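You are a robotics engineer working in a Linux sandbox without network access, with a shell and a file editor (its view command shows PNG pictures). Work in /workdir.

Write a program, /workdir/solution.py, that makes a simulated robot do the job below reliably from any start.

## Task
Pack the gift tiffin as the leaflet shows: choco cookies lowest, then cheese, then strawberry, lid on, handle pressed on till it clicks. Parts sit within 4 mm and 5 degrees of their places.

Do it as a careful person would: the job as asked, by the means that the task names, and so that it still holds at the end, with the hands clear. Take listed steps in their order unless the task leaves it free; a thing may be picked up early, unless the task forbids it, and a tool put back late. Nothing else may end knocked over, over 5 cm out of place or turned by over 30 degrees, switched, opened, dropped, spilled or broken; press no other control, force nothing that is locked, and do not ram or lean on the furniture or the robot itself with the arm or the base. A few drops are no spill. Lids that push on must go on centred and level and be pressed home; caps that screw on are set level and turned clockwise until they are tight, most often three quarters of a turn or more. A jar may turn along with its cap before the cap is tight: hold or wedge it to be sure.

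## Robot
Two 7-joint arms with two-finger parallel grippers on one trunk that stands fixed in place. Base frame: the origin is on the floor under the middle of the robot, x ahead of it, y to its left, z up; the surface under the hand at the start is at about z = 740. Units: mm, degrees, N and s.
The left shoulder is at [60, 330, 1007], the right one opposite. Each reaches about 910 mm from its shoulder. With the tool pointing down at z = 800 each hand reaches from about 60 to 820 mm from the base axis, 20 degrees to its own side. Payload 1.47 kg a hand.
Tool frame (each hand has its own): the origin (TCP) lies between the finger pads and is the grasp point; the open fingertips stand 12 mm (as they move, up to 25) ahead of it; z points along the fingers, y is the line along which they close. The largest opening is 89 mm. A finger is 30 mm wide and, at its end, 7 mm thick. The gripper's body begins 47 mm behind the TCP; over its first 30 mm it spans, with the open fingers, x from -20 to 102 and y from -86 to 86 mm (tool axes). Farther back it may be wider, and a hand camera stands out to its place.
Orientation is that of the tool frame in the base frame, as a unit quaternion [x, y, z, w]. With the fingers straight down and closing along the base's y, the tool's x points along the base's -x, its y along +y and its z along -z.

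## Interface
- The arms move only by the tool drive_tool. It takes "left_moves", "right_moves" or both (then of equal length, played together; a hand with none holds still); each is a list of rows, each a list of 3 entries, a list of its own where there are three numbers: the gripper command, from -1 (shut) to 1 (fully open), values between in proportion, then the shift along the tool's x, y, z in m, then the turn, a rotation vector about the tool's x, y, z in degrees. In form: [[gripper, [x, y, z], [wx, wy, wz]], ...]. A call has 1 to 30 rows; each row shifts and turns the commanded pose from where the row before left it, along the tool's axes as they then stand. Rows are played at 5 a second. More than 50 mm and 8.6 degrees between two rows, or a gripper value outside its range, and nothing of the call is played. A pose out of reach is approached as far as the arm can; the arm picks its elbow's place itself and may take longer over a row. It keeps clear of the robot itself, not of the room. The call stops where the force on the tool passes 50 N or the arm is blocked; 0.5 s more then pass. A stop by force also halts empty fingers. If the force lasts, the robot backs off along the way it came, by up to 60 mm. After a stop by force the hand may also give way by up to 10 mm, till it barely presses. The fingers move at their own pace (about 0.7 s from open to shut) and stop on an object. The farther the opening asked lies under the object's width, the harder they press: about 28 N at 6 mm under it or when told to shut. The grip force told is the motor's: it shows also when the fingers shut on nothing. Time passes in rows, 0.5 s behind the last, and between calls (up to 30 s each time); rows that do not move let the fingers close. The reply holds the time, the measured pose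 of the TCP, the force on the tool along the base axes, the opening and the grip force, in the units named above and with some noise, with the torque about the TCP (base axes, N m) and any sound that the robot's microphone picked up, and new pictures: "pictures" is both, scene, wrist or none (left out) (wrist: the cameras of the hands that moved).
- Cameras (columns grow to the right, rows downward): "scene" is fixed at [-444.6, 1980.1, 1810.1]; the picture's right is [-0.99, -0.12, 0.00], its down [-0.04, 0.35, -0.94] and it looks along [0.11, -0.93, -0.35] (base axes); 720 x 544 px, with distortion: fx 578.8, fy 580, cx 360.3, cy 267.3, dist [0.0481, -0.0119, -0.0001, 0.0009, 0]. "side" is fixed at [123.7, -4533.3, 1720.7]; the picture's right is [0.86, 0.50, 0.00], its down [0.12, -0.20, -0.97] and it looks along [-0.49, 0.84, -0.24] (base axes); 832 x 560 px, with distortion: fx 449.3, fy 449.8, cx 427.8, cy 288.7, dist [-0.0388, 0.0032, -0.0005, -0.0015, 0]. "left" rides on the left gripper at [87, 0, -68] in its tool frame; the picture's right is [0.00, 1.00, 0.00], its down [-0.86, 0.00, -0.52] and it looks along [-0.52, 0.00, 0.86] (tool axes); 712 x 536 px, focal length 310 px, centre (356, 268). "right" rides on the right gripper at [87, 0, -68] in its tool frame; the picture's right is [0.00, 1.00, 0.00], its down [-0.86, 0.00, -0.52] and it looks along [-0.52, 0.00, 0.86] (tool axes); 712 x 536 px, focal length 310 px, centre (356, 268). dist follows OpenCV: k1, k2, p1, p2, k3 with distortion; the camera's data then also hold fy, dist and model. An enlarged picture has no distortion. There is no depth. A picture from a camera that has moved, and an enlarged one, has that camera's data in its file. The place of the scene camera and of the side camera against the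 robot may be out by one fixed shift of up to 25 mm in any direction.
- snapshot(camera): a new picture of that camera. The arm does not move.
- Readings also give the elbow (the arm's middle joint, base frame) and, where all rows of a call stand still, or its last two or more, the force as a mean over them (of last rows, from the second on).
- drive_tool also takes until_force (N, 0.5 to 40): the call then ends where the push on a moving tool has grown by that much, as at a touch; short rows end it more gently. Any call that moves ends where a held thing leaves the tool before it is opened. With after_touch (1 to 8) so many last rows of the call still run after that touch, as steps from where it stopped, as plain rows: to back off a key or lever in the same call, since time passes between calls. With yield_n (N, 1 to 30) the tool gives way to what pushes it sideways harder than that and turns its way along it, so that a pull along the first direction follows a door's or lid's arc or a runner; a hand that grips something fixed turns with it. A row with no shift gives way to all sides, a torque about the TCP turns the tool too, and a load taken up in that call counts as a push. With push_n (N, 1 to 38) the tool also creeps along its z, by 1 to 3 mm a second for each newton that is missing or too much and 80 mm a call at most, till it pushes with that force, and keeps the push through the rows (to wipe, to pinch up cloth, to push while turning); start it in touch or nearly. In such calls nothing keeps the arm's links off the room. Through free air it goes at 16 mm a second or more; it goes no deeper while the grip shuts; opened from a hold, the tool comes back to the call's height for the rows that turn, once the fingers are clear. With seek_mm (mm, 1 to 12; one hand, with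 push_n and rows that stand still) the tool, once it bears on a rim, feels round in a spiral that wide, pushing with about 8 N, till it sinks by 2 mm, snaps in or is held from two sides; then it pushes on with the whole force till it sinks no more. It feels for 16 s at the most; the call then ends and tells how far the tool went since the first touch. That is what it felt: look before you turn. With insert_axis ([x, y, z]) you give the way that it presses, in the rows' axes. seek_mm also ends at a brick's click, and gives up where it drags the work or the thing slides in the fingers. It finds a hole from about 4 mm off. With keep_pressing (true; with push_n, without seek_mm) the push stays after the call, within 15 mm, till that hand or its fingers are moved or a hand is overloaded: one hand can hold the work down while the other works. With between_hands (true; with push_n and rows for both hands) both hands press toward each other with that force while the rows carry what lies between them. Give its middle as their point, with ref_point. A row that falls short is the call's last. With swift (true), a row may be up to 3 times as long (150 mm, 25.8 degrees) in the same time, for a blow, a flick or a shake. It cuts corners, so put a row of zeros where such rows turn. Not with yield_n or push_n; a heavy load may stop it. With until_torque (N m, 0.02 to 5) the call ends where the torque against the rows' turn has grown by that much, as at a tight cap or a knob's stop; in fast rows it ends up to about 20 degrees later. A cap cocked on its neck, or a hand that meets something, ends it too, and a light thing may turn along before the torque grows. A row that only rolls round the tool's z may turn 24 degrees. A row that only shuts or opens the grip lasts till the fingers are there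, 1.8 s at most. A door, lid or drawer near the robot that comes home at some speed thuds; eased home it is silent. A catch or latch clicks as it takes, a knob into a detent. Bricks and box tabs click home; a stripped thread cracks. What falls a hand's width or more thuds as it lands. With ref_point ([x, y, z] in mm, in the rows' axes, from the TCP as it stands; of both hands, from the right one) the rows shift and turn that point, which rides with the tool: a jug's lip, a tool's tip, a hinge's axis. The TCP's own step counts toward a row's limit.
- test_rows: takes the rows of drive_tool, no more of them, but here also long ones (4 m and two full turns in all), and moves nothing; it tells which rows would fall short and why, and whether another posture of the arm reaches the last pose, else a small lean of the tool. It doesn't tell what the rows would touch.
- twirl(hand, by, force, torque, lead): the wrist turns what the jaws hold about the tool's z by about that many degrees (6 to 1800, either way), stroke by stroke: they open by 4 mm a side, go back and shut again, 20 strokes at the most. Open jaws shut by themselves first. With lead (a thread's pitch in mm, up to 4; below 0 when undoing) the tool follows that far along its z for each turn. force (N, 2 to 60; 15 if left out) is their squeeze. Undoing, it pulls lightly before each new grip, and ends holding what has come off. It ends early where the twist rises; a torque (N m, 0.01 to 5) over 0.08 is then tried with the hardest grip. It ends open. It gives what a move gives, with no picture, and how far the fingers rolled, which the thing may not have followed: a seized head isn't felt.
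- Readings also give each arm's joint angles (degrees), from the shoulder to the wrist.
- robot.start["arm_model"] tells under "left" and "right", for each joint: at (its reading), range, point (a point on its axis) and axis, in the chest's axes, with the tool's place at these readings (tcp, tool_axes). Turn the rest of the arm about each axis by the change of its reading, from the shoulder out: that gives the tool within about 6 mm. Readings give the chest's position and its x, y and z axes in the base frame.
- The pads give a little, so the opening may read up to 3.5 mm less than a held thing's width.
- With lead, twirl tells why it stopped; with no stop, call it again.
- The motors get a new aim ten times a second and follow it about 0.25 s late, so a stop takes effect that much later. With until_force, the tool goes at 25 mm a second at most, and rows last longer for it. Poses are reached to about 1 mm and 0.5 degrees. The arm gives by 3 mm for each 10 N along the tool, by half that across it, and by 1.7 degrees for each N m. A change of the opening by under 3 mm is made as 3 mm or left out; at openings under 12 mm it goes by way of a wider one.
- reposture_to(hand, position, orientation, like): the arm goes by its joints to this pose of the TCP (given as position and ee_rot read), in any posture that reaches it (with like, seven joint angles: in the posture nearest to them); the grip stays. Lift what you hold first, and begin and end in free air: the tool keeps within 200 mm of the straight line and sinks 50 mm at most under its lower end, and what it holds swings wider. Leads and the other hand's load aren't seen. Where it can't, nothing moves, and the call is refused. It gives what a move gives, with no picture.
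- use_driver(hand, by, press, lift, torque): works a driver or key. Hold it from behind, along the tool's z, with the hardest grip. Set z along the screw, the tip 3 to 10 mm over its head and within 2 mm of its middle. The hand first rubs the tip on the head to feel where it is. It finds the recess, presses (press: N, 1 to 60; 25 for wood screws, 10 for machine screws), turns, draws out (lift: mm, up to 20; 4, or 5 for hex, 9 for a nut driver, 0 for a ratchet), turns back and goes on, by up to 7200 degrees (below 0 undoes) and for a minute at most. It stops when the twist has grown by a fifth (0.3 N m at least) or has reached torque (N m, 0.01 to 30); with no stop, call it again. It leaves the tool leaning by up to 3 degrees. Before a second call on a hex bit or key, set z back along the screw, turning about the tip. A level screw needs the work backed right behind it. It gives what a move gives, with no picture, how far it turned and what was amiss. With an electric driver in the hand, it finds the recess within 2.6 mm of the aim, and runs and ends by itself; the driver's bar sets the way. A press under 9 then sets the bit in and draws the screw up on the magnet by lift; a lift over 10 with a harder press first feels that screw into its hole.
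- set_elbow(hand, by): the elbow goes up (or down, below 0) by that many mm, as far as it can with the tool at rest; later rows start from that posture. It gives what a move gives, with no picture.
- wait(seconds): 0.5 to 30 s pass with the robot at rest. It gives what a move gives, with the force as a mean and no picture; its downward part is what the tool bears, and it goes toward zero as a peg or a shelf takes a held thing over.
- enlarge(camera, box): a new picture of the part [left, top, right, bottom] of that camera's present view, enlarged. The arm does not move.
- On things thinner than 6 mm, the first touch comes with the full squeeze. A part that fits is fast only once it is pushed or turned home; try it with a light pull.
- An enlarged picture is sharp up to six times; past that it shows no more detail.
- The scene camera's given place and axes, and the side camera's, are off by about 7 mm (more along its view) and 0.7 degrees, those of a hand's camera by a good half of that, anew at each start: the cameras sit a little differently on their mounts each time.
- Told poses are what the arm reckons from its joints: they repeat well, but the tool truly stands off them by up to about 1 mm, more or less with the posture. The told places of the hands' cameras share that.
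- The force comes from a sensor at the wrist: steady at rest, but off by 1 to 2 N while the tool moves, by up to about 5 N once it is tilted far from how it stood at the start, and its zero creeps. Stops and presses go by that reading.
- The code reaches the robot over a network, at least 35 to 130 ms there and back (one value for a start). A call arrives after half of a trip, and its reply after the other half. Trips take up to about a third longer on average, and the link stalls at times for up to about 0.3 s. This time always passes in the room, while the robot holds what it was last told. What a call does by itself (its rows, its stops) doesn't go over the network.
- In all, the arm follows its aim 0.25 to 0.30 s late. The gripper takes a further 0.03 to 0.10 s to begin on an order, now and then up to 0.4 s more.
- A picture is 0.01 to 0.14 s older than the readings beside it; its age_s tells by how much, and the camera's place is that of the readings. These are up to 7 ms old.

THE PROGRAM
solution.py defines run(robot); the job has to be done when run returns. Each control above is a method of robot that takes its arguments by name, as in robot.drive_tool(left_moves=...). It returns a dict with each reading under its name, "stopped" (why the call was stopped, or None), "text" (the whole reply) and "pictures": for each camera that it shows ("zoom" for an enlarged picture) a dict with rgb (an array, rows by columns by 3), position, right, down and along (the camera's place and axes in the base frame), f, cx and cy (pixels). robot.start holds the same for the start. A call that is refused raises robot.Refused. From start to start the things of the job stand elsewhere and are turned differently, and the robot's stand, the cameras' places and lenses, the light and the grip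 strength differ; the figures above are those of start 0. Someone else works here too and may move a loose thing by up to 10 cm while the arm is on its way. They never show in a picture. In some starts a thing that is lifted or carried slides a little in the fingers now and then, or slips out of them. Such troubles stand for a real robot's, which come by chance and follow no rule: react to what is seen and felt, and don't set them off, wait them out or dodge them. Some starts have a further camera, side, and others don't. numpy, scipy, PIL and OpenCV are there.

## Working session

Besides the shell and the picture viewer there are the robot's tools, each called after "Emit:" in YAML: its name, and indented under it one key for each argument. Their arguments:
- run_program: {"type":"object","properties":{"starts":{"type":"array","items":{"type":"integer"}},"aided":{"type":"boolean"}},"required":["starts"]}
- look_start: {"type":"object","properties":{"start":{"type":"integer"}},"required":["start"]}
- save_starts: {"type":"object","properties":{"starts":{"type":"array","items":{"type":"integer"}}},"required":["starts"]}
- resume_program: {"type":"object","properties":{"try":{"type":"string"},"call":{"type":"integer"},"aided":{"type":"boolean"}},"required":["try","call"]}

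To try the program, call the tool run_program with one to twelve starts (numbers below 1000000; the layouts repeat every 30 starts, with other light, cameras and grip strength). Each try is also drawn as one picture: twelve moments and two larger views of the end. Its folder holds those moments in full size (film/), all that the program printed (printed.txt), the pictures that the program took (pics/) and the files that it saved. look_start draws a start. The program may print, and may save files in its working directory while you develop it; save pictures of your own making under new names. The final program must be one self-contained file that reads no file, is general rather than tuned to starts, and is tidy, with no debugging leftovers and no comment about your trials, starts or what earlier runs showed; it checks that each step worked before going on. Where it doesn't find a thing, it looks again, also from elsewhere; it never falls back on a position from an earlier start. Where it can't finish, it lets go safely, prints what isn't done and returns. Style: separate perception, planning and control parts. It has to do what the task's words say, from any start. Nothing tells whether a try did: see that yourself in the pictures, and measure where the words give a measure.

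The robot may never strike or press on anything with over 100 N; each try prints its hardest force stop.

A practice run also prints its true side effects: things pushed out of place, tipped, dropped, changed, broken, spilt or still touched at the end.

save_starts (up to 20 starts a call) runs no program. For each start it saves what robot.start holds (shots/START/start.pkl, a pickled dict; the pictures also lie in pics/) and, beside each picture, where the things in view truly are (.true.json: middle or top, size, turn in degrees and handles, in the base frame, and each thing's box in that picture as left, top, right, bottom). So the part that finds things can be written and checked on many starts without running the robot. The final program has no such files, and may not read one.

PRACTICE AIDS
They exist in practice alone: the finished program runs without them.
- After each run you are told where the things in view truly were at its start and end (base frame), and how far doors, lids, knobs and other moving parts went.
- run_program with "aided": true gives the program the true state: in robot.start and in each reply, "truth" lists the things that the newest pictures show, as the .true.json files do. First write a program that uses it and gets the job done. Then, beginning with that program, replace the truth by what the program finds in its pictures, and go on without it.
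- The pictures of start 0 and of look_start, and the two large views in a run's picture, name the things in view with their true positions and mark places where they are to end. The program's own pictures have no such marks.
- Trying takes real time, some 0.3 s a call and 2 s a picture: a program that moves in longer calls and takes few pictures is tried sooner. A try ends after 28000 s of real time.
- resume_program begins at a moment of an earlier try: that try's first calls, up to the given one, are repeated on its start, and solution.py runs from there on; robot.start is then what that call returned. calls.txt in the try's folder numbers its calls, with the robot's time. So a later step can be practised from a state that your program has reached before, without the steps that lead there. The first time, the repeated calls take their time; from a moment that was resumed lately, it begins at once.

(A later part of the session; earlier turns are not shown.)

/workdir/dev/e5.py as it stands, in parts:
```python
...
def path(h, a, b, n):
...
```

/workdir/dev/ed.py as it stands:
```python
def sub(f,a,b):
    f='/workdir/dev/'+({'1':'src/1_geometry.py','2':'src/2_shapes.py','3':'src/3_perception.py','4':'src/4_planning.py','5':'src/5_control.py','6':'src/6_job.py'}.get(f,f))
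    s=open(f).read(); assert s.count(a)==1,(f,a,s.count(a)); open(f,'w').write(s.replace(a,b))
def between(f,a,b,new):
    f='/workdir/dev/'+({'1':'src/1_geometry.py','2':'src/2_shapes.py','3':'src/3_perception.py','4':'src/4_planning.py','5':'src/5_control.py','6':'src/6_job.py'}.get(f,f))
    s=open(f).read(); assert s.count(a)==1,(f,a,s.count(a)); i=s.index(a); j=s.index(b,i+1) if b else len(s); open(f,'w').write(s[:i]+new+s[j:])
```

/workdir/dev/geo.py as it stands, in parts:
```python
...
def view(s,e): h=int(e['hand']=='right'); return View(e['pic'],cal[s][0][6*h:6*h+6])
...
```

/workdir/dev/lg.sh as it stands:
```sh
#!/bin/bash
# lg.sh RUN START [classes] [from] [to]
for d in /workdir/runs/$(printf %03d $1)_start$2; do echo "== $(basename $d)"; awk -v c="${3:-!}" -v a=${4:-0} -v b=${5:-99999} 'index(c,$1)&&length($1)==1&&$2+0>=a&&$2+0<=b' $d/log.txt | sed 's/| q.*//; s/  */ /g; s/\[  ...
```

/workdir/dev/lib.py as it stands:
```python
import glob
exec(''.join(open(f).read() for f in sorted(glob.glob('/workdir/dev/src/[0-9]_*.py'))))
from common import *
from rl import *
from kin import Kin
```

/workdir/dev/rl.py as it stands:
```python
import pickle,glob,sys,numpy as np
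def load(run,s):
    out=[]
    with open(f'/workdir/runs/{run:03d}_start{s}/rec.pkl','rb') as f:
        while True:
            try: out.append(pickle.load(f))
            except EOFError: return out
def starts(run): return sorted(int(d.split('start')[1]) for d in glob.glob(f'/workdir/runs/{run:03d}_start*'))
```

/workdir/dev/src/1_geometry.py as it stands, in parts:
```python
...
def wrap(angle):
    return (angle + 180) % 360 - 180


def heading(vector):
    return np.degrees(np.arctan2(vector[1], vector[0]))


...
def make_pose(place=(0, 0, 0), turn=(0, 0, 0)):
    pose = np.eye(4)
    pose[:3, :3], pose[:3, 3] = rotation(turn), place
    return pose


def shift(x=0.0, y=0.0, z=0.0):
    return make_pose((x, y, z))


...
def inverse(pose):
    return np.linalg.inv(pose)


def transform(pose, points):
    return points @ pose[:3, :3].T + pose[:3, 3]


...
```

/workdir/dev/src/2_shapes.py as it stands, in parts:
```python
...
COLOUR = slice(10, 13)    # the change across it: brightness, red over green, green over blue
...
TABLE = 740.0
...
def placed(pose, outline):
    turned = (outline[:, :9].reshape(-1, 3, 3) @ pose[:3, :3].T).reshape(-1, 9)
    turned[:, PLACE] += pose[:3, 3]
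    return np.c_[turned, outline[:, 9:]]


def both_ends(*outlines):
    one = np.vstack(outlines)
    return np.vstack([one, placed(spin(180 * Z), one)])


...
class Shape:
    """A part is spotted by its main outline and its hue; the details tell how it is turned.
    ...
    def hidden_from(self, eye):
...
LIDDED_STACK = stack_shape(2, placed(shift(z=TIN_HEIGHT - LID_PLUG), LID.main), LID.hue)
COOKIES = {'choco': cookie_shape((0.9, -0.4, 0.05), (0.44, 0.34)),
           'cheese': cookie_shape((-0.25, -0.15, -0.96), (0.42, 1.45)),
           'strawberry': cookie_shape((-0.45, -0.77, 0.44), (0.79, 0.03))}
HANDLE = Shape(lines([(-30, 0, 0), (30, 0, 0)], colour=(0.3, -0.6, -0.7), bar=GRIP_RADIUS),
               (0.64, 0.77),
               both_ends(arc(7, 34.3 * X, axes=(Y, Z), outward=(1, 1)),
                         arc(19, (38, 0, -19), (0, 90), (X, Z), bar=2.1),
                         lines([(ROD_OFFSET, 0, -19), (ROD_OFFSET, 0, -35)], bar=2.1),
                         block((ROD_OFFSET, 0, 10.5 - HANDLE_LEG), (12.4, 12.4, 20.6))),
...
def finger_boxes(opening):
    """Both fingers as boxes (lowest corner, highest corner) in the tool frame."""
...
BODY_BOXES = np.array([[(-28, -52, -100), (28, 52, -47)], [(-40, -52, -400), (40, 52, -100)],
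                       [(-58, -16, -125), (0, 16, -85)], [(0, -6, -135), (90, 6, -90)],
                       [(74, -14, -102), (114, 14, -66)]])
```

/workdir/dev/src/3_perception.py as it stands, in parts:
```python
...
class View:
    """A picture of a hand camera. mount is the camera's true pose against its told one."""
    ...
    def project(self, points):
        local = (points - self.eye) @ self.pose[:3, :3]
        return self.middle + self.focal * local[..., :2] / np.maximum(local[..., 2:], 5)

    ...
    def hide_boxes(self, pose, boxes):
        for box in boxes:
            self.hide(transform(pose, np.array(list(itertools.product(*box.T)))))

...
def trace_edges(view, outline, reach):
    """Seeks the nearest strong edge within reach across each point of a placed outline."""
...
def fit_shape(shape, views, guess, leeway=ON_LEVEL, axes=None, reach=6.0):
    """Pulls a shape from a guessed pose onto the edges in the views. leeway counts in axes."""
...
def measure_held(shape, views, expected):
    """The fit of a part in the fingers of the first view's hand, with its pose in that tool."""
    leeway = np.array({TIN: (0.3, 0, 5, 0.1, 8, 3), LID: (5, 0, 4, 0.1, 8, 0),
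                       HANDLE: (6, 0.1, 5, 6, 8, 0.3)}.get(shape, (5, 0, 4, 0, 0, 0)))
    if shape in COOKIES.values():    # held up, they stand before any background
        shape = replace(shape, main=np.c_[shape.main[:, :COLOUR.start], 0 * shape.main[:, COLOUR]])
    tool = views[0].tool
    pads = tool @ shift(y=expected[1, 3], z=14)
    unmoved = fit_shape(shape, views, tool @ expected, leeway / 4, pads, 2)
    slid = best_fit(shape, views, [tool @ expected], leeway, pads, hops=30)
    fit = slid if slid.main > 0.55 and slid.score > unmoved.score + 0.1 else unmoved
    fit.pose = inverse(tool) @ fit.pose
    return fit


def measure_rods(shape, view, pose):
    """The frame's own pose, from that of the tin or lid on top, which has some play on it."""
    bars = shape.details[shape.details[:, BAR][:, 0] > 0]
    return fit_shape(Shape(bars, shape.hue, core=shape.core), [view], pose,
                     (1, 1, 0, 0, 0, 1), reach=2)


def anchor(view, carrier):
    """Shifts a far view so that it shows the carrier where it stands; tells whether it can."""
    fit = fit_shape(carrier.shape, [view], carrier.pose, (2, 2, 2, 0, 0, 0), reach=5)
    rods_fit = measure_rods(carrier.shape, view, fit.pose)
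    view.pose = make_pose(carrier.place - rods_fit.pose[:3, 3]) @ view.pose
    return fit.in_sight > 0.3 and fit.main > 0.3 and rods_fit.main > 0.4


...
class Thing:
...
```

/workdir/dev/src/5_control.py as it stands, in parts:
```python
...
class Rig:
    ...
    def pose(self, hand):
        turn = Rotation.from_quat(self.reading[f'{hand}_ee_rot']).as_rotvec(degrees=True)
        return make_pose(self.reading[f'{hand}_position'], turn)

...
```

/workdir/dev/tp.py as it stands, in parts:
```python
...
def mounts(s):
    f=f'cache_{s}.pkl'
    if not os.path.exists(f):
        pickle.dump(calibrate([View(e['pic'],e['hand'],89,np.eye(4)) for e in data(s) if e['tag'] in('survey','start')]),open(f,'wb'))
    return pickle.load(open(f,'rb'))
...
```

View /tmp/a.png

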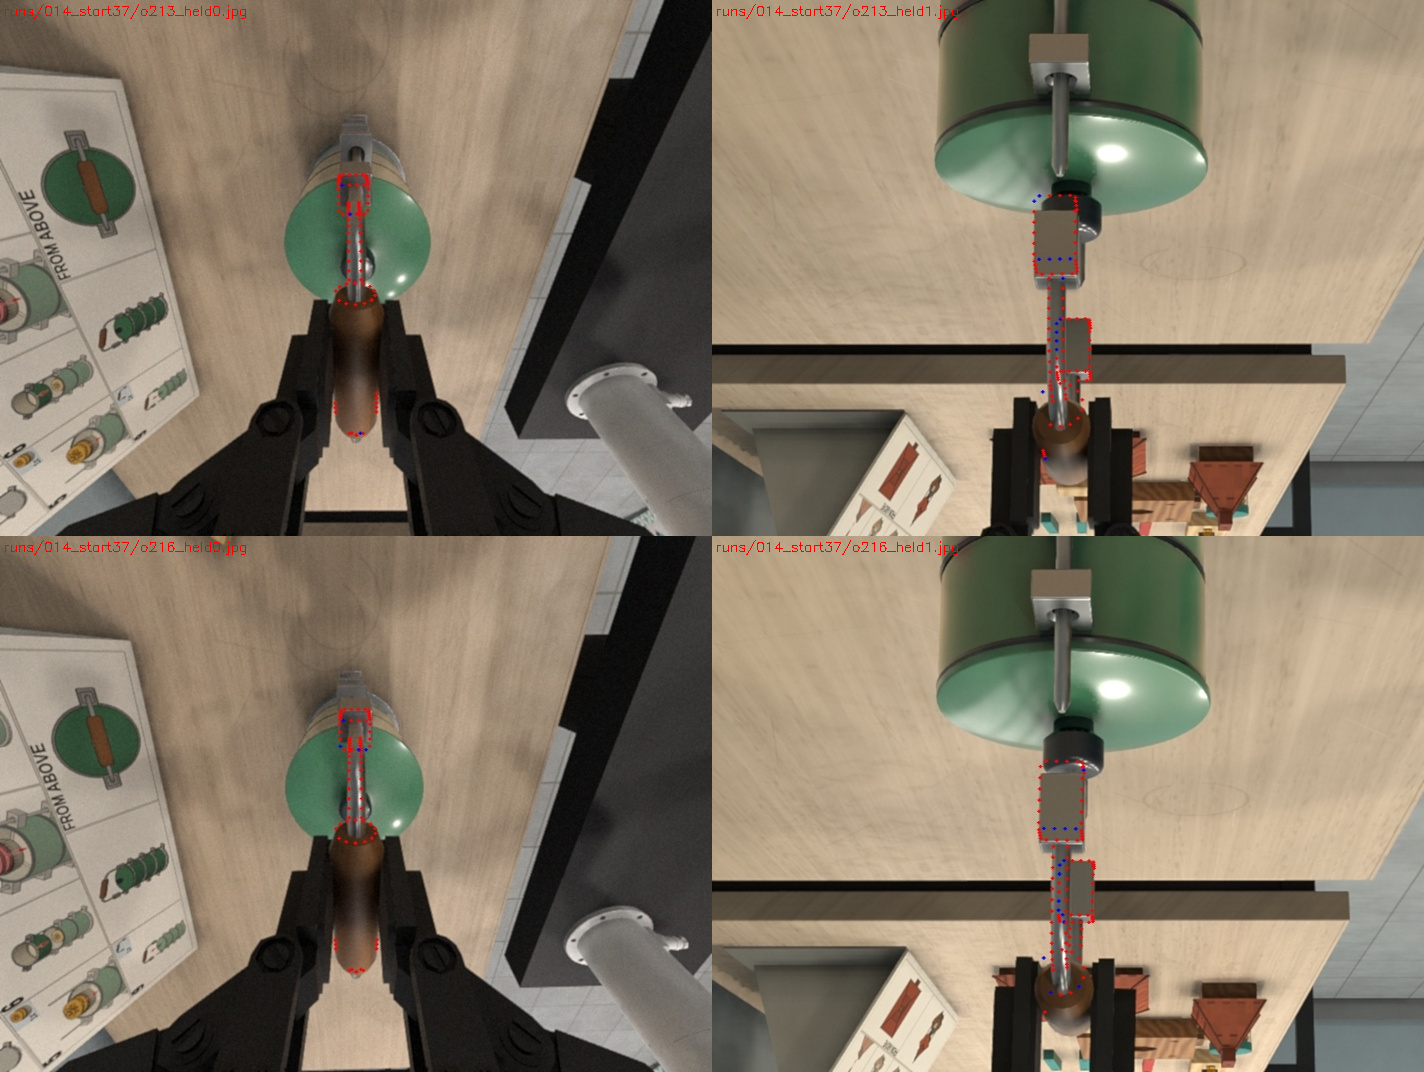

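```bash
cd /workdir/dev; cat > rel.py <<'E'
from rl import *
np.set_printoptions(suppress=True,precision=1,linewidth=200)
for run in map(int,sys.argv[1:]):
  for s in starts(run):
    try: R=load(run,s)
    except Exception as e: continue
    last=None; prev={}
    for i,(n,k,r) in enumerate(R):
        if isinstance(r,str) or 'left_position' not in r: continue
        for h in ('left','right'):
          if n=='drive_tool' and h+'_moves' in k:
            a=(k[h+'_moves'][-1][0]+1)*44.5
            if h in prev and abs(a-prev[h])>.01 and 49<last[h+'_grip_width']<58 and 45<a<62:
                nx=[x[2] for x in R[i+1:i+4] if not isinstance(x[2],str) and 'left_position' in x[2]][:1]
                print(run,s,i,h[0],'ask %.1f>%.1f'%(prev[h],a),'w',last[h+'_grip_width'],last[h+'_gripper_force'],'>',r[h+'_grip_width'],r[h+'_gripper_force'],'z',r[h+'_position'][2],'F',np.array(r[h+'_wrist_force']),'next',*[(x[h+'_grip_width'],x[h+'_wrist_force'][2]) for x in nx])
            prev[h]=a
        last=r
E
python3 rel.py 3 4 5 6 7 8 9 10 11 12 13 14
```

```text
9 33 54 l ask 50.0>57.0 w 53.6 11.2 > 56.0 0.1 z 786.2 F [ 0.2 -0.1  0.3] next (56.0, -1.4)
9 33 92 l ask 50.0>57.0 w 53.6 10.5 > 56.9 0.2 z 828.0 F [0.  0.4 0. ] next (56.9, 0.0)
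9 33 130 l ask 50.0>57.0 w 52.7 9.1 > 56.3 0.1 z 873.8 F [ 0.2 -0.2  0.1] next (56.3, -1.4)
11 30 54 l ask 50.0>54.8 w 53.4 8.0 > 55.8 0.1 z 780.8 F [ 0.1 -0.6  0.4] next (55.8, 0.0)
11 30 97 l ask 50.0>54.8 w 53.0 6.3 > 55.4 0.1 z 823.8 F [-0.3 -0.3  0.7] next (55.4, 0.3)
11 30 135 l ask 50.0>54.8 w 52.6 5.9 > 55.4 0.0 z 865.8 F [ 0.5 -0.2  0.3] next (55.4, 0.2)
11 32 55 l ask 50.0>54.8 w 53.5 10.3 > 55.7 0.1 z 780.7 F [-0.2  0.   0.2] next (55.7, -0.2)
11 32 93 l ask 50.0>54.8 w 53.3 8.4 > 54.7 0.1 z 822.5 F [-0.3  0.1  0.5] next (55.2, -0.1)
12 30 56 l ask 50.0>54.8 w 53.4 6.9 > 53.4 8.1 z 781.7 F [-0.3  0.   1.1] next (55.8, 0.3)
12 30 98 l ask 50.0>54.8 w 53.4 8.2 > 55.8 0.0 z 823.5 F [-0.1 -0.1  0.6] next (55.8, 0.3)
12 30 141 l ask 50.0>54.8 w 52.6 6.9 > 55.0 0.1 z 866.0 F [0.7 0.  0.4] next (55.0, 0.1)
12 31 56 l ask 50.0>54.8 w 53.6 7.4 > 55.5 0.1 z 782.5 F [-0.1  0.4 -0.1] next (55.5, -0.2)
12 31 99 l ask 50.0>54.8 w 53.3 7.2 > 55.2 0.1 z 823.8 F [-0.2  0.5 -0.4] next (55.2, -0.5)
12 31 141 l ask 50.0>54.8 w 52.7 5.7 > 54.9 0.1 z 865.3 F [ 0.1 -0.4 -0.5] next (54.9, -0.4)
12 32 57 l ask 50.0>54.8 w 53.5 7.9 > 55.2 0.1 z 779.9 F [0.  0.1 0.3] next (55.2, 0.0)
12 32 99 l ask 50.0>54.8 w 53.3 8.0 > 55.2 0.1 z 824.5 F [-0.1  0.1  0.3] next (55.2, 0.1)
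12 32 141 l ask 50.0>54.8 w 52.8 8.1 > 54.7 0.1 z 866.2 F [ 0.1 -0.1  0.2] next (54.7, 0.2)
12 33 56 l ask 50.0>54.8 w 53.6 10.6 > 53.6 0.9 z 782.1 F [ 0.  -0.6  1. ] next (53.6, -0.1)
12 33 98 l ask 50.0>54.8 w 53.6 10.9 > 56.0 0.0 z 824.7 F [-0.3  0.1  0.1] next (56.0, 0.0)
12 33 140 l ask 50.0>54.8 w 52.7 8.1 > 54.7 0.1 z 865.8 F [-0.2  0.2  0.3] next (54.7, 0.0)
12 34 56 l ask 50.0>54.8 w 54.0 11.1 > 55.7 0.1 z 783.4 F [-1.5 -0.2  0.2] next (55.9, -0.3)
12 35 64 l ask 50.0>54.8 w 53.6 10.8 > 55.6 0.2 z 781.5 F [0.5 0.3 0. ] next (55.6, 0.3)
12 35 106 l ask 50.0>54.8 w 52.8 8.0 > 54.9 0.0 z 824.3 F [-0.4 -0.1  0.1] next (54.9, 0.0)
12 35 156 l ask 50.0>54.8 w 53.6 10.3 > 55.6 0.0 z 865.1 F [ 0.1 -0.4  0.2] next (55.6, -0.1)
12 36 72 l ask 50.0>54.8 w 52.8 7.5 > 54.7 0.1 z 782.6 F [ 0.6  0.4 -0.3] next (55.2, 0.0)
12 36 114 l ask 50.0>54.8 w 53.6 10.5 > 56.0 0.0 z 824.6 F [ 1.   0.1 -0.3] next (56.0, -0.3)
12 36 156 l ask 50.0>54.8 w 53.2 8.1 > 55.2 0.1 z 864.4 F [1.2 0.1 0.1] next (55.2, -0.1)
12 37 56 l ask 50.0>54.8 w 52.8 7.6 > 54.7 0.1 z 780.6 F [0.1 0.2 0.4] next (54.7, 0.1)
12 37 105 l ask 50.0>54.8 w 53.6 8.2 > 55.1 0.0 z 824.3 F [0.5 0.1 0.8] next (55.1, 0.2)
12 37 147 l ask 50.0>54.8 w 52.8 8.4 > 54.7 0.1 z 865.3 F [0.2 0.2 0.5] next (54.7, 0.1)
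13 32 62 l ask 50.0>54.8 w 53.5 10.3 > 55.7 0.1 z 780.7 F [-0.1  0.1  0.2] next (55.7, -0.1)
13 32 108 l ask 50.0>54.8 w 53.3 8.0 > 55.2 0.0 z 824.2 F [0.  0.2 0.4] next (55.2, 0.1)
13 32 252 l ask 50.0>54.8 w 52.8 7.3 > 54.7 0.1 z 864.8 F [0.  0.1 0.5] next (54.7, 0.5)
13 35 71 l ask 50.0>54.8 w 53.2 10.1 > 54.9 0.1 z 782.0 F [ 0.1 -0.4 -0.1] next (54.9, 0.0)
13 35 136 l ask 50.0>54.8 w 52.8 7.3 > 54.9 0.1 z 825.4 F [ 0.2 -0.1  0.1] next (54.9, 0.1)
13 35 185 l ask 50.0>54.8 w 53.6 10.7 > 55.6 0.0 z 866.2 F [ 0.  -0.1 -0.2] next (55.6, 0.1)
14 31 58 l ask 50.0>54.8 w 53.6 7.3 > 55.5 0.0 z 780.9 F [-0.1 -0.1 -0.2] next (55.5, 0.0)
14 31 112 l ask 50.0>54.8 w 52.7 6.3 > 55.2 0.0 z 824.8 F [-0.2  0.1 -0.4] next (55.2, -0.5)
14 31 155 l ask 50.0>54.8 w 53.3 6.9 > 55.2 0.2 z 866.1 F [-0.2 -0.1 -0.5] next (55.2, -0.3)
14 34 58 l ask 50.0>54.8 w 53.5 11.0 > 55.7 0.0 z 779.7 F [-0.1 -0.5 -0.2] next (55.7, -0.1)
14 34 102 l ask 50.0>54.8 w 53.5 10.8 > 55.7 0.1 z 824.4 F [-0.8  0.  -0.1] next (55.7, -0.5)
14 34 145 l ask 50.0>54.8 w 53.3 7.7 > 55.2 0.0 z 866.0 F [-0.8  0.  -0.3] next (55.2, -0.3)
14 37 71 l ask 50.0>54.8 w 52.8 8.3 > 54.7 0.1 z 781.2 F [0.3 0.2 0.3] next (54.7, 0.0)
14 37 114 l ask 50.0>54.8 w 53.6 10.9 > 55.5 0.0 z 823.5 F [ 1.  -0.1  0.6] next (55.5, 0.2)
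14 37 157 l ask 50.0>54.8 w 52.8 7.9 > 54.7 0.1 z 865.2 F [0.7 0.3 0.8] next (54.7, 0.3)
14 38 58 l ask 50.0>54.8 w 52.8 5.9 > 55.1 0.0 z 779.4 F [-0.3 -0.1  0.3] next (55.1, 0.2)
14 38 113 l ask 50.0>54.8 w 53.5 8.2 > 56.1 0.2 z 822.5 F [-0.2 -0.1  0.2] next (56.1, -0.3)
14 38 157 l ask 50.0>54.8 w 53.5 7.8 > 53.5 8.7 z 864.6 F [-0.3  0.3  0.9] next (56.4, -0.1)
14 38 158 l ask 54.8>58.0 w 53.5 8.7 > 56.4 0.0 z 864.5 F [-0.3  0.4 -0.1] next (56.4, -1.4)
14 39 60 l ask 50.0>54.8 w 53.6 7.9 > 55.6 0.1 z 781.6 F [0.2 0.1 0.3] next (55.6, 0.2)
14 39 105 l ask 50.0>54.8 w 53.3 6.3 > 55.1 0.1 z 824.3 F [ 0.2 -0.2  0.4] next (55.1, 0.4)
14 39 148 l ask 50.0>54.8 w 52.8 6.0 > 55.1 0.1 z 867.1 F [0.1 0.  0.5] next (55.1, 0.4)
14 40 58 l ask 50.0>54.8 w 53.6 10.5 > 55.5 0.1 z 780.5 F [0.2 0.1 0. ] next (55.5, 0.1)
14 40 101 l ask 50.0>54.8 w 52.7 8.2 > 54.9 0.1 z 821.3 F [ 0.6  0.1 -0.2] next (54.9, -0.1)
14 40 144 l ask 50.0>54.8 w 53.6 10.6 > 55.2 0.0 z 863.1 F [ 0.4 -0.4 -0.2] next (55.2, -0.4)
14 41 72 l ask 50.0>54.8 w 52.8 7.9 > 54.7 0.0 z 781.0 F [ 0.   0.3 -0.2] next (54.7, -0.8)
14 41 115 l ask 50.0>54.8 w 53.6 11.2 > 53.6 3.1 z 823.1 F [-0.3 -0.1  0.1] next (57.4, -0.6)
14 41 116 l ask 54.8>58.0 w 53.6 3.1 > 57.4 0.1 z 823.1 F [-0.3  0.  -0.6] next (58.1, -0.8)
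14 41 160 l ask 50.0>54.8 w 52.8 8.0 > 54.7 0.1 z 864.4 F [ 0.   0.  -0.3] next (54.7, -0.6)
14 42 73 l ask 50.0>54.8 w 53.6 7.9 > 55.6 0.1 z 780.8 F [-0.1  0.2  0.3] next (55.6, 0.2)
14 42 116 l ask 50.0>54.8 w 53.6 8.7 > 55.6 0.0 z 823.1 F [-0.4 -0.2  0.1] next (55.6, 0.2)
14 42 159 l ask 50.0>54.8 w 53.6 7.9 > 55.6 0.1 z 864.9 F [-0.2  0.   0.2] next (55.6, 0.0)
14 43 61 l ask 50.0>54.8 w 53.8 7.8 > 55.7 0.1 z 781.2 F [-0.3  0.1 -0.2] next (55.7, -0.2)
14 43 114 l ask 50.0>54.8 w 53.8 7.1 > 55.0 0.0 z 823.0 F [ 0.4  0.3 -0.5] next (55.0, -0.4)
14 43 157 l ask 50.0>54.8 w 52.8 6.5 > 54.7 0.0 z 864.9 F [ 0.5  0.4 -0.8] next (55.0, -0.7)
14 44 58 l ask 50.0>54.8 w 53.6 11.2 > 55.5 0.0 z 781.7 F [ 0.  -0.1 -0.1] next (55.5, 0.1)
14 44 101 l ask 50.0>54.8 w 53.6 10.6 > 55.5 0.1 z 823.2 F [-0.1  0.   0.1] next (55.5, 0.0)
14 44 144 l ask 50.0>54.8 w 53.6 10.2 > 55.5 0.1 z 865.3 F [ 0.  -0.2  0.2] next (55.5, 0.1)
```

```bash
cd /workdir/dev; for r in 13 14; do grep -H "held carrying" ../runs/0${r}_start*/log.txt | grep -v "tilt [5-9][0-9]" | sed 's/..\/runs\///; s/\/log.txt//; s/  */ /g; s/\[ /[/g; s/ \]/]/g'; done; grep -H "best find carrying" ../runs/01[34]_start*/log.txt | grep -v start37| sed 's/..\/runs\///; s/\/log.txt//; s/  */ /g; s/\[ /[/g; s/ \]/]/g'; ./lg.sh 14 41 '!>+.' 216 245; cat ed.py
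```

```text
013_start32:+ 289 held carrying 0.94 0.89 vis 0.65 hue 0.08 slid [0.1 -0. 0.5] [0.5 0. 0.] ERR [0.4 0.2 -0.1] yaw 0.0 tilt 105.6/106
013_start32:+ 305 held carrying 0.89 0.77 vis 0.30 hue 0.07 slid [0.9 -0. 1.3] [0.9 0.2 0.] ERR [1.1 -1.1 -1.] yaw -0.0 tilt 0.8/0
013_start35:+ 225 held carrying 0.97 0.87 vis 0.62 hue 0.10 slid [-0.5 0. 0.3] [0.1 0.4 0.] ERR [-0.5 0.7 -0.7] yaw -0.1 tilt 47.8/48
013_start35:+ 238 held carrying 0.96 0.81 vis 0.26 hue 0.18 slid [0.3 0. 0.9] [0. -0.1 0.] ERR [-0.5 0.2 -0.3] yaw 0.0 tilt 0.7/0
014_start31:! 196 held carrying 0.93 0.90 vis 0.35 hue 0.04 slid [0.3 -0. -0.8] [-4.3 2.5 -0.5] ERR [-0.6 0.3 1.1] yaw 0.6 tilt 49.9/50
014_start31:+ 209 held carrying 0.81 0.75 vis 0.20 hue 0.52 slid [-1.1 0.3 2.3] [-2.3 -0.2 -0.] ERR [-0.5 -2.2 -1.6] yaw 0.6 tilt 2.0/1
014_start34:+ 187 held carrying 0.98 0.86 vis 0.28 hue 0.53 slid [0.2 0. -0.2] [0.3 0.3 -0.] ERR [0.4 0.3 -0.1] yaw -0.3 tilt 48.0/49
014_start34:+ 199 held carrying 0.81 0.76 vis 0.31 hue 0.16 slid [-0.8 0. 1.5] [-1.5 0.5 -0.] ERR [-0.2 -1.9 -2.] yaw 0.1 tilt 1.6/1
014_start37:! 213 held carrying 0.83 0.68 vis 0.16 hue 0.50 slid [-4.5 -0.4 7.9] [1.1 -3. -0.4] ERR [0.8 5.7 -6.1] yaw 0.0 tilt 3.3/1
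014_start37:+ 216 held carrying 0.80 0.70 vis 0.09 hue 0.59 slid [0.1 -0. -1.1] [-0.8 0.8 -0.] ERR [-0.2 5.1 -6.] yaw 0.4 tilt 1.2/3
014_start39:+ 188 held carrying 0.95 0.88 vis 0.65 hue 0.07 slid [-0.2 0. 0.8] [-0.6 0.1 -0.] ERR [-0. 0.8 -0.5] yaw 0.1 tilt 39.6/39
014_start39:+ 200 held carrying 0.79 0.75 vis 0.15 hue 0.30 slid [2. 0.3 -0.2] [-3.5 -1.9 -0.1] ERR [-0.3 0.5 0.1] yaw 0.1 tilt 4.0/4
014_start39:+ 203 held carrying 0.61 0.75 vis 0.19 hue 0.26 slid [0.1 0. -0.3] [0.2 0.1 0.] ERR [-1.1 -0.1 -0.5] yaw 0.0 tilt 0.5/2
014_start40:+ 199 held carrying 0.91 0.78 vis 0.16 hue 0.27 slid [-2. 0.2 0.4] [0.2 0.7 -0.2] ERR [-1.3 0.9 -2.] yaw 0.0 tilt 0.8/0
014_start41:+ 216 held carrying 0.54 0.78 vis 0.24 hue 0.38 slid [-1.4 -0. 0.8] [0.3 0.9 -0.] ERR [-0.3 -0.5 -1.8] yaw 0.1 tilt 0.8/1
014_start42:+ 213 held carrying 0.85 0.79 vis 0.28 hue 0.11 slid [0.3 -0. -0.] [1.9 -0.5 -0.] ERR [-0.2 -1.3 -1.] yaw 0.0 tilt 1.9/3
014_start43:+ 195 held carrying 0.88 0.89 vis 0.60 hue 0.22 slid [-0.4 -0. 0.4] [-0.3 -0.3 -0.] ERR [0.2 0.1 -0.1] yaw 0.4 tilt 106.4/106
014_start43:+ 212 held carrying 0.78 0.76 vis 0.34 hue 0.21 slid [0.2 0. 1.2] [-0.2 -0.3 -0.] ERR [0.4 -0.7 -1.5] yaw 0.0 tilt 0.0/1
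014_start44:+ 196 held carrying 0.95 0.74 vis 0.15 hue 0.32 slid [-0.4 -0. 1.6] [1.3 -0.4 -0.] ERR [0.2 -0.2 -1.2] yaw -0.2 tilt 1.1/1
013_start32:+ 322 best find carrying 0.88 0.77 vis 1.00 hue 0.07 moved [-1.6 0.3 -1.1] tilt 0.5 ERR [0.9 -0.6 -1.6] yaw -0.3 tilt 0.5/0
013_start35:+ 267 best find carrying 0.93 0.82 vis 1.00 hue 0.15 moved [0.5 -0.2 -0.7] tilt 0.4 ERR [-0.9 0. -1.2] yaw -0.1 tilt 0.4/0
014_start31:+ 228 best find carrying 0.89 0.82 vis 1.00 hue 0.06 moved [-0.2 1.5 -2.] tilt 0.1 ERR [-0.5 -0.4 -2.5] yaw -0.3 tilt 0.1/0
014_start34:+ 214 best find carrying 0.80 0.82 vis 1.00 hue 0.28 moved [-0.2 -0.4 -1.9] tilt 0.4 ERR [0.4 -1.1 -2.4] yaw 0.1 tilt 0.4/0
014_start39:+ 219 best find carrying 0.87 0.82 vis 1.00 hue 0.06 moved [0.4 -0.2 -1.2] tilt 0.3 ERR [-0.6 0.2 -1.7] yaw 0.4 tilt 0.3/0
014_start40:+ 216 best find carrying 0.84 0.83 vis 1.00 hue 0.12 moved [-0.6 0.4 -1.8] tilt 0.6 ERR [-0.9 0.4 -2.3] yaw -0.3 tilt 0.6/0
014_start41:+ 245 best find carrying 0.91 0.83 vis 1.00 hue 0.16 moved [0.1 -0.2 -1.5] tilt 0.4 ERR [-0.2 0.2 -2.] yaw 0.5 tilt 0.4/0
014_start42:+ 229 best find carrying 0.94 0.81 vis 1.00 hue 0.09 moved [0.2 0.2 -1.6] tilt 0.4 ERR [-0.3 -0.3 -2.1] yaw -0.1 tilt 0.4/0
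014_start43:+ 230 best find carrying 0.93 0.81 vis 1.00 hue 0.19 moved [-0.2 0.1 -1.9] tilt 0.7 ERR [0.2 -0.2 -2.4] yaw -0.2 tilt 0.7/0
014_start44:+ 213 best find carrying 0.86 0.80 vis 1.00 hue 0.13 moved [-0. -1. -1.7] tilt 0.5 ERR [0.1 -0.1 -2.2] yaw 0.5 tilt 0.5/0
== 014_start41
+ 216 held carrying 0.54 0.78 vis 0.24 hue 0.38 slid [-1.4 -0. 0.8] [0.3 0.9 -0.] ERR [-0.3 -0.5 -1.8] yaw 0.1 tilt 0.8/1
+ 216 fit line_up frame 0.99 0.86 vis 0.70 hue 0.10 moved [0.3 0.2 -0.] ERR [0. -0.5 0.5] yaw -0.7 tilt 0.0/0
. 217 t488 drive l n3 [443.1 264.9 985.3] e [-0.3 0.3 -0.5] 0.3 F [0.3 0. -0.9] w 17.5 28.2 
. 218 t489 drive l n4 [443.4 265. 982.] e [-0. 0.4 0.2] 0.3 F [0.5 0.1 -1.1] w 17.5 27.3 
. 219 t491 drive l n5 [443.5 264.7 977.2] e [0.1 0.5 0.4] 0.3 F [0.2 0.1 -1.] w 17.5 27.6 
+ 220 t496 drive l n23 [443.8 264.4 960.9] e [0.4 0.3 4.1] 0.3 F [0.1 0.1 0.2] w 17.5 28.1 TOUCH 
. 221 t497 drive l n3 [444.1 264.4 960.8] e [0.3 -0. 1.9] 0.0 F [-0.4 0.2 3.1] w 17.5 28.2 
. 222 t498 drive l n3 [444.1 264.5 960.8] e [0.4 -0. 3.9] 0.1 F [-2.1 0.7 7.1] w 17.5 27.7 
. 223 t499 drive l n3 [444.1 264.7 960.7] e [1.3 -0.1 5.8] 0.0 F [-1. -0.2 10.2] w 17.5 28.0 
. 224 t500 drive l n3 [444.1 264.5 960.6] e [1.7 -0.2 7.7] 0.1 F [-1.1 1.3 12.8] w 17.5 27.8 
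. 225 t502 drive l n3 [444.1 264.6 960.5] e [2.1 -0.6 9.4] 0.3 F [-1.7 0.3 14.4] w 17.5 28.0 
. 226 t503 drive l n3 [444.2 264.6 960.3] e [2.9 -0.8 10.5] 0.6 F [-1.5 0.6 16.8] w 17.5 27.5 
. 227 t505 drive l n6 [444.2 264.7 960.6] e [0. 0.1 0.3] 0.0 F [-1.1 -0.2 2.2] w 17.5 28.0 
. 228 t506 drive l n4 [444.3 264.8 959.8] e [0.1 0.2 -0.6] 0.0 F [0.4 -0.1 -0.6] w 30.4 0.0 
. 229 t509 drive l n10 [444.3 266. 1000.2] e [-0.1 0.2 0.] 0.0 F [0.4 -0.2 -0.8] w 30.4 0.0 
. 230 t511 drive l n4 [444.3 266. 1000.1] e [-0.1 0.2 -0.1] 0.0 F [0.4 -0.3 -0.7] w 0.0 20.5 
+ 231 t518 drive l n30 [430.1 261.9 979.7] e [-0.7 -1.4 3.3] 0.5 F [0. 0.1 0.4] w 0.0 20.2 TOUCH 
. 232 t519 drive l n3 [430.3 261.9 979.5] e [0.2 -0. 1.8] 0.2 F [-0.9 0.2 2.9] w 0.0 20.3 
. 233 t520 drive l n3 [430.4 261.9 979.4] e [0.7 -0.1 3.7] 0.3 F [-0.9 0.6 6.4] w 0.0 21.7 
. 234 t521 drive l n3 [430.4 262. 979.3] e [1. -0.3 5.6] 0.3 F [-1.6 0.1 9.4] w 0.0 21.9 
. 235 t522 drive l n3 [430.4 262. 979.2] e [1.7 -0.3 7.5] 0.3 F [-3.2 0.1 13.2] w 0.0 22.4 
. 236 t524 drive l n3 [430.1 261.8 979.2] e [2.6 -0.5 9.5] 0.5 F [-0.6 0.7 15.6] w 0.0 21.9 
. 237 t525 drive l n3 [430. 262.3 978.5] e [2.8 -0.3 10.8] 0.7 F [-1.2 0.3 18.6] w 0.0 21.8 
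! 238 t526 drive l n3 [429.9 262.1 978.] e [3.2 -0.6 12.3] 0.6 F [-1.3 -0.2 19.8] w 0.0 21.7 heard: snap 
. 239 t528 drive l n7 [430. 262.1 978.5] e [0.1 0. 0.5] 0.3 F [0.5 -0.2 0.2] w 0.0 20.7 
. 240 t530 drive l n8 [431.3 263.7 1007.3] e [0.5 0.4 -0.1] 0.4 F [0.5 -0.2 -0.4] w 0.0 20.7 
. 241 t534 drive r n16 [399.4 -540.1 1081.9] e [-0.6 -0.1 1.9] 0.4 F [0.2 -0.2 -0.1] w 29.6 0.0 
. 242 t536 drive l n6 [384. 310.4 1056.8] e [-0.2 0.3 -0.1] 0.3 F [0. -0.1 -0.7] w 0.0 20.5 
. 244 t540 drive r n14 [414.4 -96.4 1080.3] e [-0.5 0.3 0.3] 0.1 F [0.2 -0.3 -0.2] w 29.6 0.0 
+ 245 fit anchor frame 0.69 0.70 vis 1.00 hue 0.35 moved [2. 0.9 2.5] ERR [1.7 1.1 3.] yaw 0.1 tilt 0.0/0
+ 245 fit measure_rods None 0.53 0.53 vis 1.00 hue 0.93 moved [-0.4 -0.1 0.] ERR [1.3 1. 3.] yaw 0.0 tilt 0.0/0
+ 245 best find carrying 0.91 0.83 vis 1.00 hue 0.16 moved [0.1 -0.2 -1.5] tilt 0.4 ERR [-0.2 0.2 -2.] yaw 0.5 tilt 0.4/0
def sub(f,a,b):
    f='/workdir/dev/'+({'1':'src/1_geometry.py','2':'src/2_shapes.py','3':'src/3_perception.py','4':'src/4_planning.py','5':'src/5_control.py','6':'src/6_job.py'}.get(f,f))
    s=open(f).read(); assert s.count(a)==1,(f,a,s.count(a)); open(f,'w').write(s.replace(a,b))
def between(f,a,b,new):
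    f='/workdir/dev/'+({'1':'src/1_geometry.py','2':'src/2_shapes.py','3':'src/3_perception.py','4':'src/4_planning.py','5':'src/5_control.py','6':'src/6_job.py'}.get(f,f))
    s=open(f).read(); assert s.count(a)==1,(f,a,s.count(a)); i=s.index(a); j=s.index(b,i+1) if b else len(s); open(f,'w').write(s[:i]+new+s[j:])
```

```bash
cd /workdir/dev; cat > bs.py <<'E'
from lib import *
import sys,os
def cases(runs):
    out=[]
    for run in runs:
      for s in starts(run):
        R=load(run,s); M=pickle.load(open(f'/workdir/runs/{run:03d}_start{s}/mounts.pkl','rb')); last=None; T={}
        for i,(n,k,r) in enumerate(R[:-1]):
            if isinstance(r,str): continue
            if 'left_position' in r: last=r
            for t in r.get('truth') or []: T[t['name']]=t
            if n=='enlarge' and k['camera']=='right' and R[i+1][0]=='snapshot' and 14<last['left_grip_width']<19:
                for t in R[i+1][2].get('truth') or []: T[t['name']]=t
                out.append((run,s,i,r['pictures']['zoom'],R[i+1][2]['pictures']['left'],last['left_grip_width'],last['right_grip_width'],M,[t for n,t in T.items() if 'carrying' in n][0],[t for n,t in T.items() if 'frame' in n][0]))
    return out
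if not os.path.exists('side.pkl'): pickle.dump(cases([13,14]),open('side.pkl','wb'))
C=pickle.load(open('side.pkl','rb'))
def setup(c):
    run,s,i,pz,pl,wl,wr,M,th,tf=c
    v=View(pl,'left',wl,M['left']); z=View(pz,'right',wr,M['right']); z.hide_boxes(v.tool,[*finger_boxes(wl),*BODY_BOXES])
    car=Thing('c',LIDDED_STACK,make_pose((*tf['centre'][:2],TABLE),tf['yaw']*Z))
    return v,z,car,th
def draw(view, shape, pose, im):
    p, a, o, t, seen, g = trace_edges(view, placed(pose, shape.outline), 1.2)
    for u, tt, ss in zip(view.project(p), t, seen & ~shape.hidden_from(transform(inverse(pose), view.eye))):
        if ss: cv2.circle(im, tuple((u * 16).astype(int)), 18, (255, 0, 0) if tt > 0.5 else (0, 0, 255), -1, cv2.LINE_AA, 4)
if __name__=='__main__':
  ims=[]
  for c in C:
    v,z,car,th=setup(c)
    im=z.rgb.copy(); draw(z,car.shape,car.pose,im)
    for u in z.project(transform(car.pose,np.array([[57,0,161.],[-57,0,161]]))): cv2.circle(im,tuple(u.astype(int)),2,(0,255,0),-1)
    ims.append(im[::-1,::-1])
    f=fit_shape(Shape(car.shape.details,car.shape.hue,core=car.shape.core),[z],car.pose,(2,2,2,0,0,1),reach=4)
    print(c[:3],(f.pose-car.pose)[:3,3],round(f.main,2),c[-1]['centre'])
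  cv2.imwrite('/tmp/a.png',np.vstack([np.hstack(ims[0:2]),np.hstack(ims[-2:])])[...,::-1])
E
python3 bs.py
```

```text
(13, 32, 304) [ 1.06  0.96 -0.27] 0.8 [338.0, 136.0, 820.0]
(13, 35, 237) [-0.85  0.47  1.14] 0.88 [455.0, 218.0, 820.0]
(14, 31, 208) [-0.3   0.33  2.87] 0.9 [437.0, 353.0, 820.0]
(14, 34, 198) [-0.14  0.22  0.23] 0.66 [593.0, 435.0, 820.0]
(14, 37, 212) [0.02 0.54 0.97] 0.67 [449.0, 10.0, 820.0]
(14, 37, 215) [0.23 0.3  0.87] 0.69 [449.0, 10.0, 820.0]
(14, 39, 199) [0.47 0.1  0.05] 0.82 [429.0, 128.0, 820.0]
(14, 39, 202) [ 0.39 -0.27  0.46] 0.84 [429.0, 128.0, 820.0]
(14, 40, 198) [-0.41  0.41  1.53] 0.78 [334.0, 323.0, 820.0]
(14, 41, 215) [ 0.96 -0.18  2.47] 0.87 [430.0, 264.0, 820.0]
(14, 42, 212) [-0.17 -0.22  0.7 ] 0.89 [488.0, 229.0, 820.0]
(14, 43, 211) [-1.14  0.93  2.13] 0.87 [548.0, 284.0, 820.0]
(14, 44, 195) [0.53 0.34 0.79] 0.62 [400.0, 121.0, 820.0]
```

View /tmp/a.png

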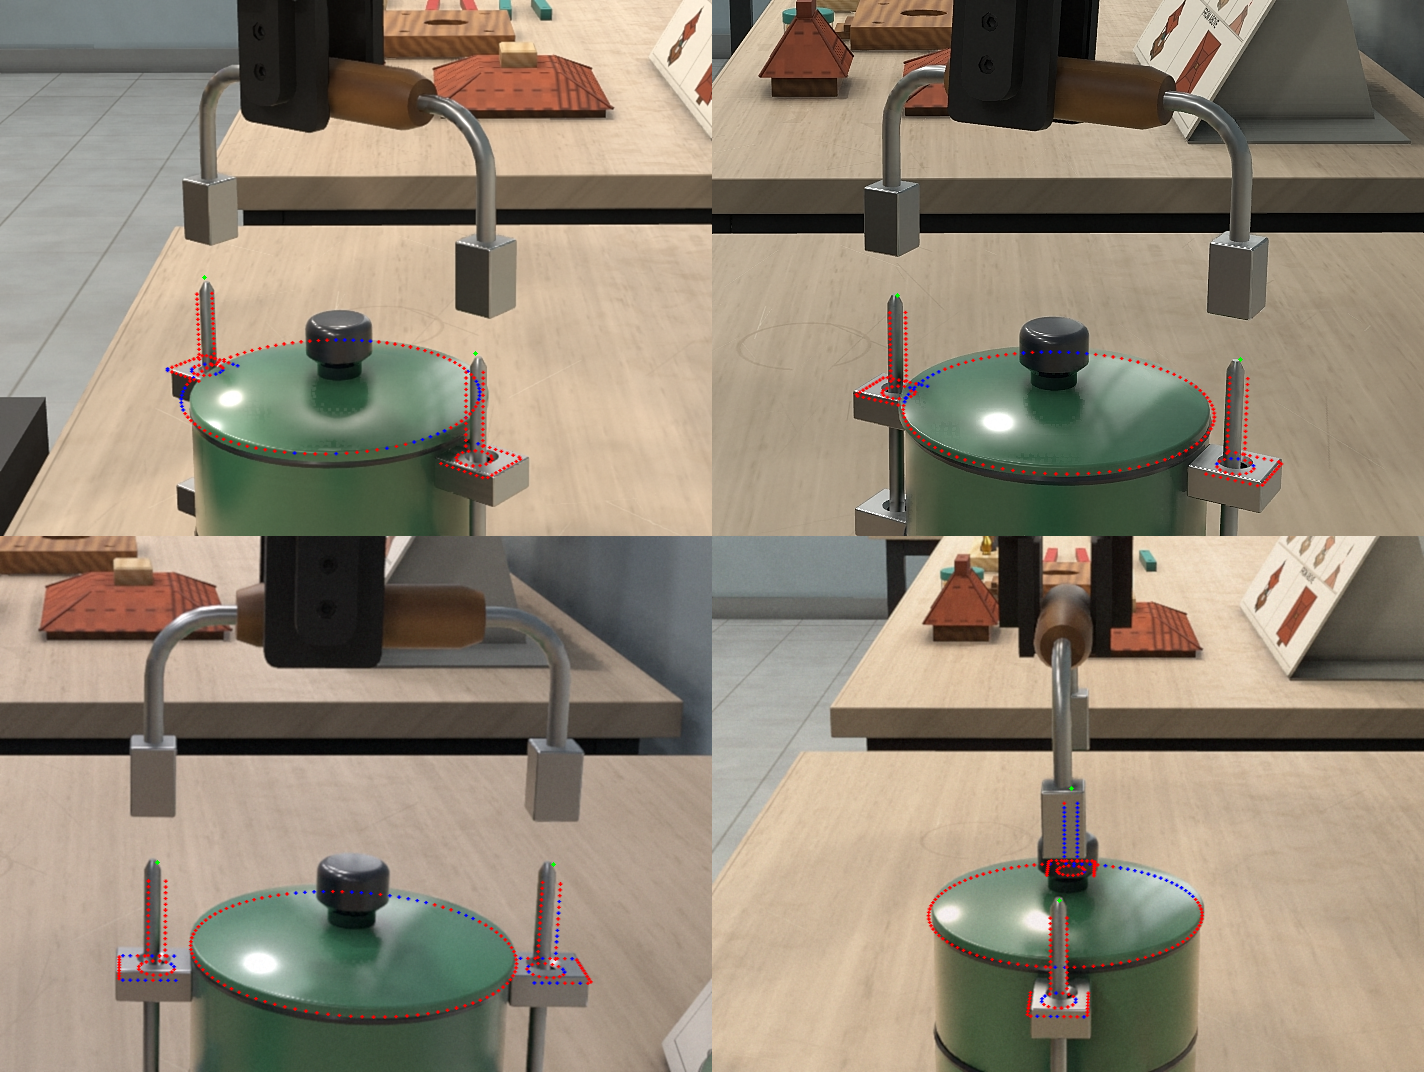

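```bash
cd /workdir/dev; cat > /tmp/e.py <<'E'
import sys; sys.path.insert(0,'/workdir/dev')
from ed import *
between('3','def anchor(view, carrier):','# ---- What stands where','''def anchor(view, carrier):
    """Shifts a far view so that it shows the carrier's rods where they stand."""
    fit = measure_rods(carrier.shape, view, carrier.pose)
    if fit.main > 0.4:
        view.pose = make_pose(carrier.place - fit.pose[:3, 3]) @ view.pose


''')
E
python3 /tmp/e.py; cat > bs2.py <<'E'
from bs import *
np.set_printoptions(suppress=True,precision=1,linewidth=200)
for c in C:
    v,z,car,th=setup(c); anchor(z,car)
    yaw=th['yaw']; P=make_pose(np.array(th['centre'])+24.5*Z,yaw*Z); exp=inverse(v.tool)@P; exp[1,3]=0
    f=fit_shape(HANDLE,[v,z],v.tool@exp,(2,.1,2,3,3,.3),v.tool@shift(z=14),3); exp=inverse(v.tool)@f.pose
    ang=abs(wrap(2*(heading(car.place-z.eye)-yaw))/2)
    E=[]
    for k in range(6):
        g=np.random.default_rng(k); e=shift(z=14)@make_pose((g.uniform(-7,7),0,g.uniform(-5,5)),g.uniform(-6,6,3)*(1,1,0))@shift(z=-14)@exp if k else exp
        m=measure_held(HANDLE,[v,z],e); d=transform(v.tool@m.pose,np.array([[57,0,-50],[-57,0,-50]]))-transform(f.pose,np.array([[57,0,-50],[-57,0,-50]]))
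        E.append(np.linalg.norm(d,axis=1).max())
    print(c[:3],'ang %.0f'%ang,'%.2f %.2f'%(f.main,f.details),transform(f.pose,-24.5*Z)-th['centre'],np.array(E))
E
python3 bs2.py
```

```text
(13, 32, 304) ang 47 0.95 0.80 [-1.1  0.2 -1.1] [0.  0.2 0.1 0.2 0.1 0.1]
(13, 35, 237) ang 64 0.93 0.78 [0.4 0.  0.1] [0.  0.1 0.2 0.1 0.1 0.1]
(14, 31, 208) ang 65 0.51 0.82 [ 0.1 -0.1  1.2] [5.6 3.8 3.5 4.8 6.8 4.1]
(14, 34, 198) ang 8 0.85 0.81 [-0.6 -1.3 -0.7] [0.  0.1 0.1 0.1 0.1 0.1]
(14, 37, 212) ang 3 0.32 0.76 [ 0.3 -0.5  0.8] [ 9.8 12.7 16.   9.2  9.9  9.9]
(14, 37, 215) ang 2 0.48 0.71 [-0.3 -0.3 -1.1] [ 1.7  8.8  4.7 12.5  3.3  2.6]
(14, 39, 199) ang 17 0.26 0.85 [-0.1  1.  -0.7] [0.2 3.1 3.1 3.3 8.7 6.6]
(14, 39, 202) ang 16 0.49 0.78 [-1.  -0.   0.2] [0.4 0.3 0.3 0.4 0.1 0.4]
(14, 40, 198) ang 23 0.67 0.85 [-0.9  0.6 -0.3] [0.  1.9 2.5 2.4 2.7 2.8]
(14, 41, 215) ang 84 0.37 0.82 [ 0.1 -0.1  0.6] [ 0.  12.3  0.7  2.3  7.8  4.8]
(14, 42, 212) ang 78 0.85 0.81 [ 0.2 -1.  -0.3] [0.2 1.  0.4 0.5 0.4 0.3]
(14, 43, 211) ang 83 0.79 0.79 [ 0.1 -0.2  0.2] [0.  1.  0.4 0.4 0.4 0.4]
(14, 44, 195) ang 1 0.84 0.81 [ 0.1 -0.7  0.6] [0.  0.1 0.1 0.1 0.3 0.1]
```

```bash
cd /workdir/dev; cat > /tmp/e.py <<'E'
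import sys; sys.path.insert(0,'/workdir/dev')
from ed import *
sub('3','''    if shape in COOKIES.values():    # held up, they stand before any background
        shape = replace(shape, main=np.c_[shape.main[:, :COLOUR.start], 0 * shape.main[:, COLOUR]])
''','''    if shape in COOKIES.values():
        shape = replace(shape, main=colourless(shape.main))
    elif shape is HANDLE:
        shape = Shape(colourless(shape.outline), shape.hue, core=shape.core)
''')
sub('2','''def both_ends(''','''def colourless(outline):
    """The outline as it shows before any background."""
    return np.c_[outline[:, :COLOUR.start], 0 * outline[:, COLOUR]]


def both_ends(''')
E
python3 /tmp/e.py; python3 bs2.py
```

```text
(13, 32, 304) ang 47 0.95 0.80 [-1.1  0.2 -1.1] [0.1 0.2 0.1 0.2 0.1 0.1]
(13, 35, 237) ang 64 0.93 0.78 [0.4 0.  0.1] [0.  0.1 0.2 0.2 0.2 0.1]
(14, 31, 208) ang 65 0.51 0.82 [ 0.1 -0.1  1.2] [0.  0.4 0.8 0.8 0.8 0.9]
(14, 34, 198) ang 8 0.85 0.81 [-0.6 -1.3 -0.7] [0.1 0.1 0.2 0.2 0.1 0.2]
(14, 37, 212) ang 3 0.32 0.76 [ 0.3 -0.5  0.8] [ 0.2  0.3  0.4  0.3 12.2  0.7]
(14, 37, 215) ang 2 0.48 0.71 [-0.3 -0.3 -1.1] [ 1.8  3.1 21.2  2.2  2.4  2.3]
(14, 39, 199) ang 17 0.26 0.85 [-0.1  1.  -0.7] [0.  0.2 0.3 0.3 0.3 0.2]
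(14, 39, 202) ang 16 0.49 0.78 [-1.  -0.   0.2] [2.9 3.  3.  2.9 3.  3. ]
(14, 40, 198) ang 23 0.67 0.85 [-0.9  0.6 -0.3] [0.  0.1 0.  0.1 0.  0.1]
(14, 41, 215) ang 84 0.37 0.82 [ 0.1 -0.1  0.6] [0.1 0.1 0.4 0.2 0.5 0.1]
(14, 42, 212) ang 78 0.85 0.81 [ 0.2 -1.  -0.3] [0.4 1.5 0.9 1.  0.3 0.9]
(14, 43, 211) ang 83 0.79 0.79 [ 0.1 -0.2  0.2] [0.  0.3 0.2 0.2 0.4 0.3]
(14, 44, 195) ang 1 0.84 0.81 [ 0.1 -0.7  0.6] [0.  0.3 0.2 0.1 0.  0.3]
```

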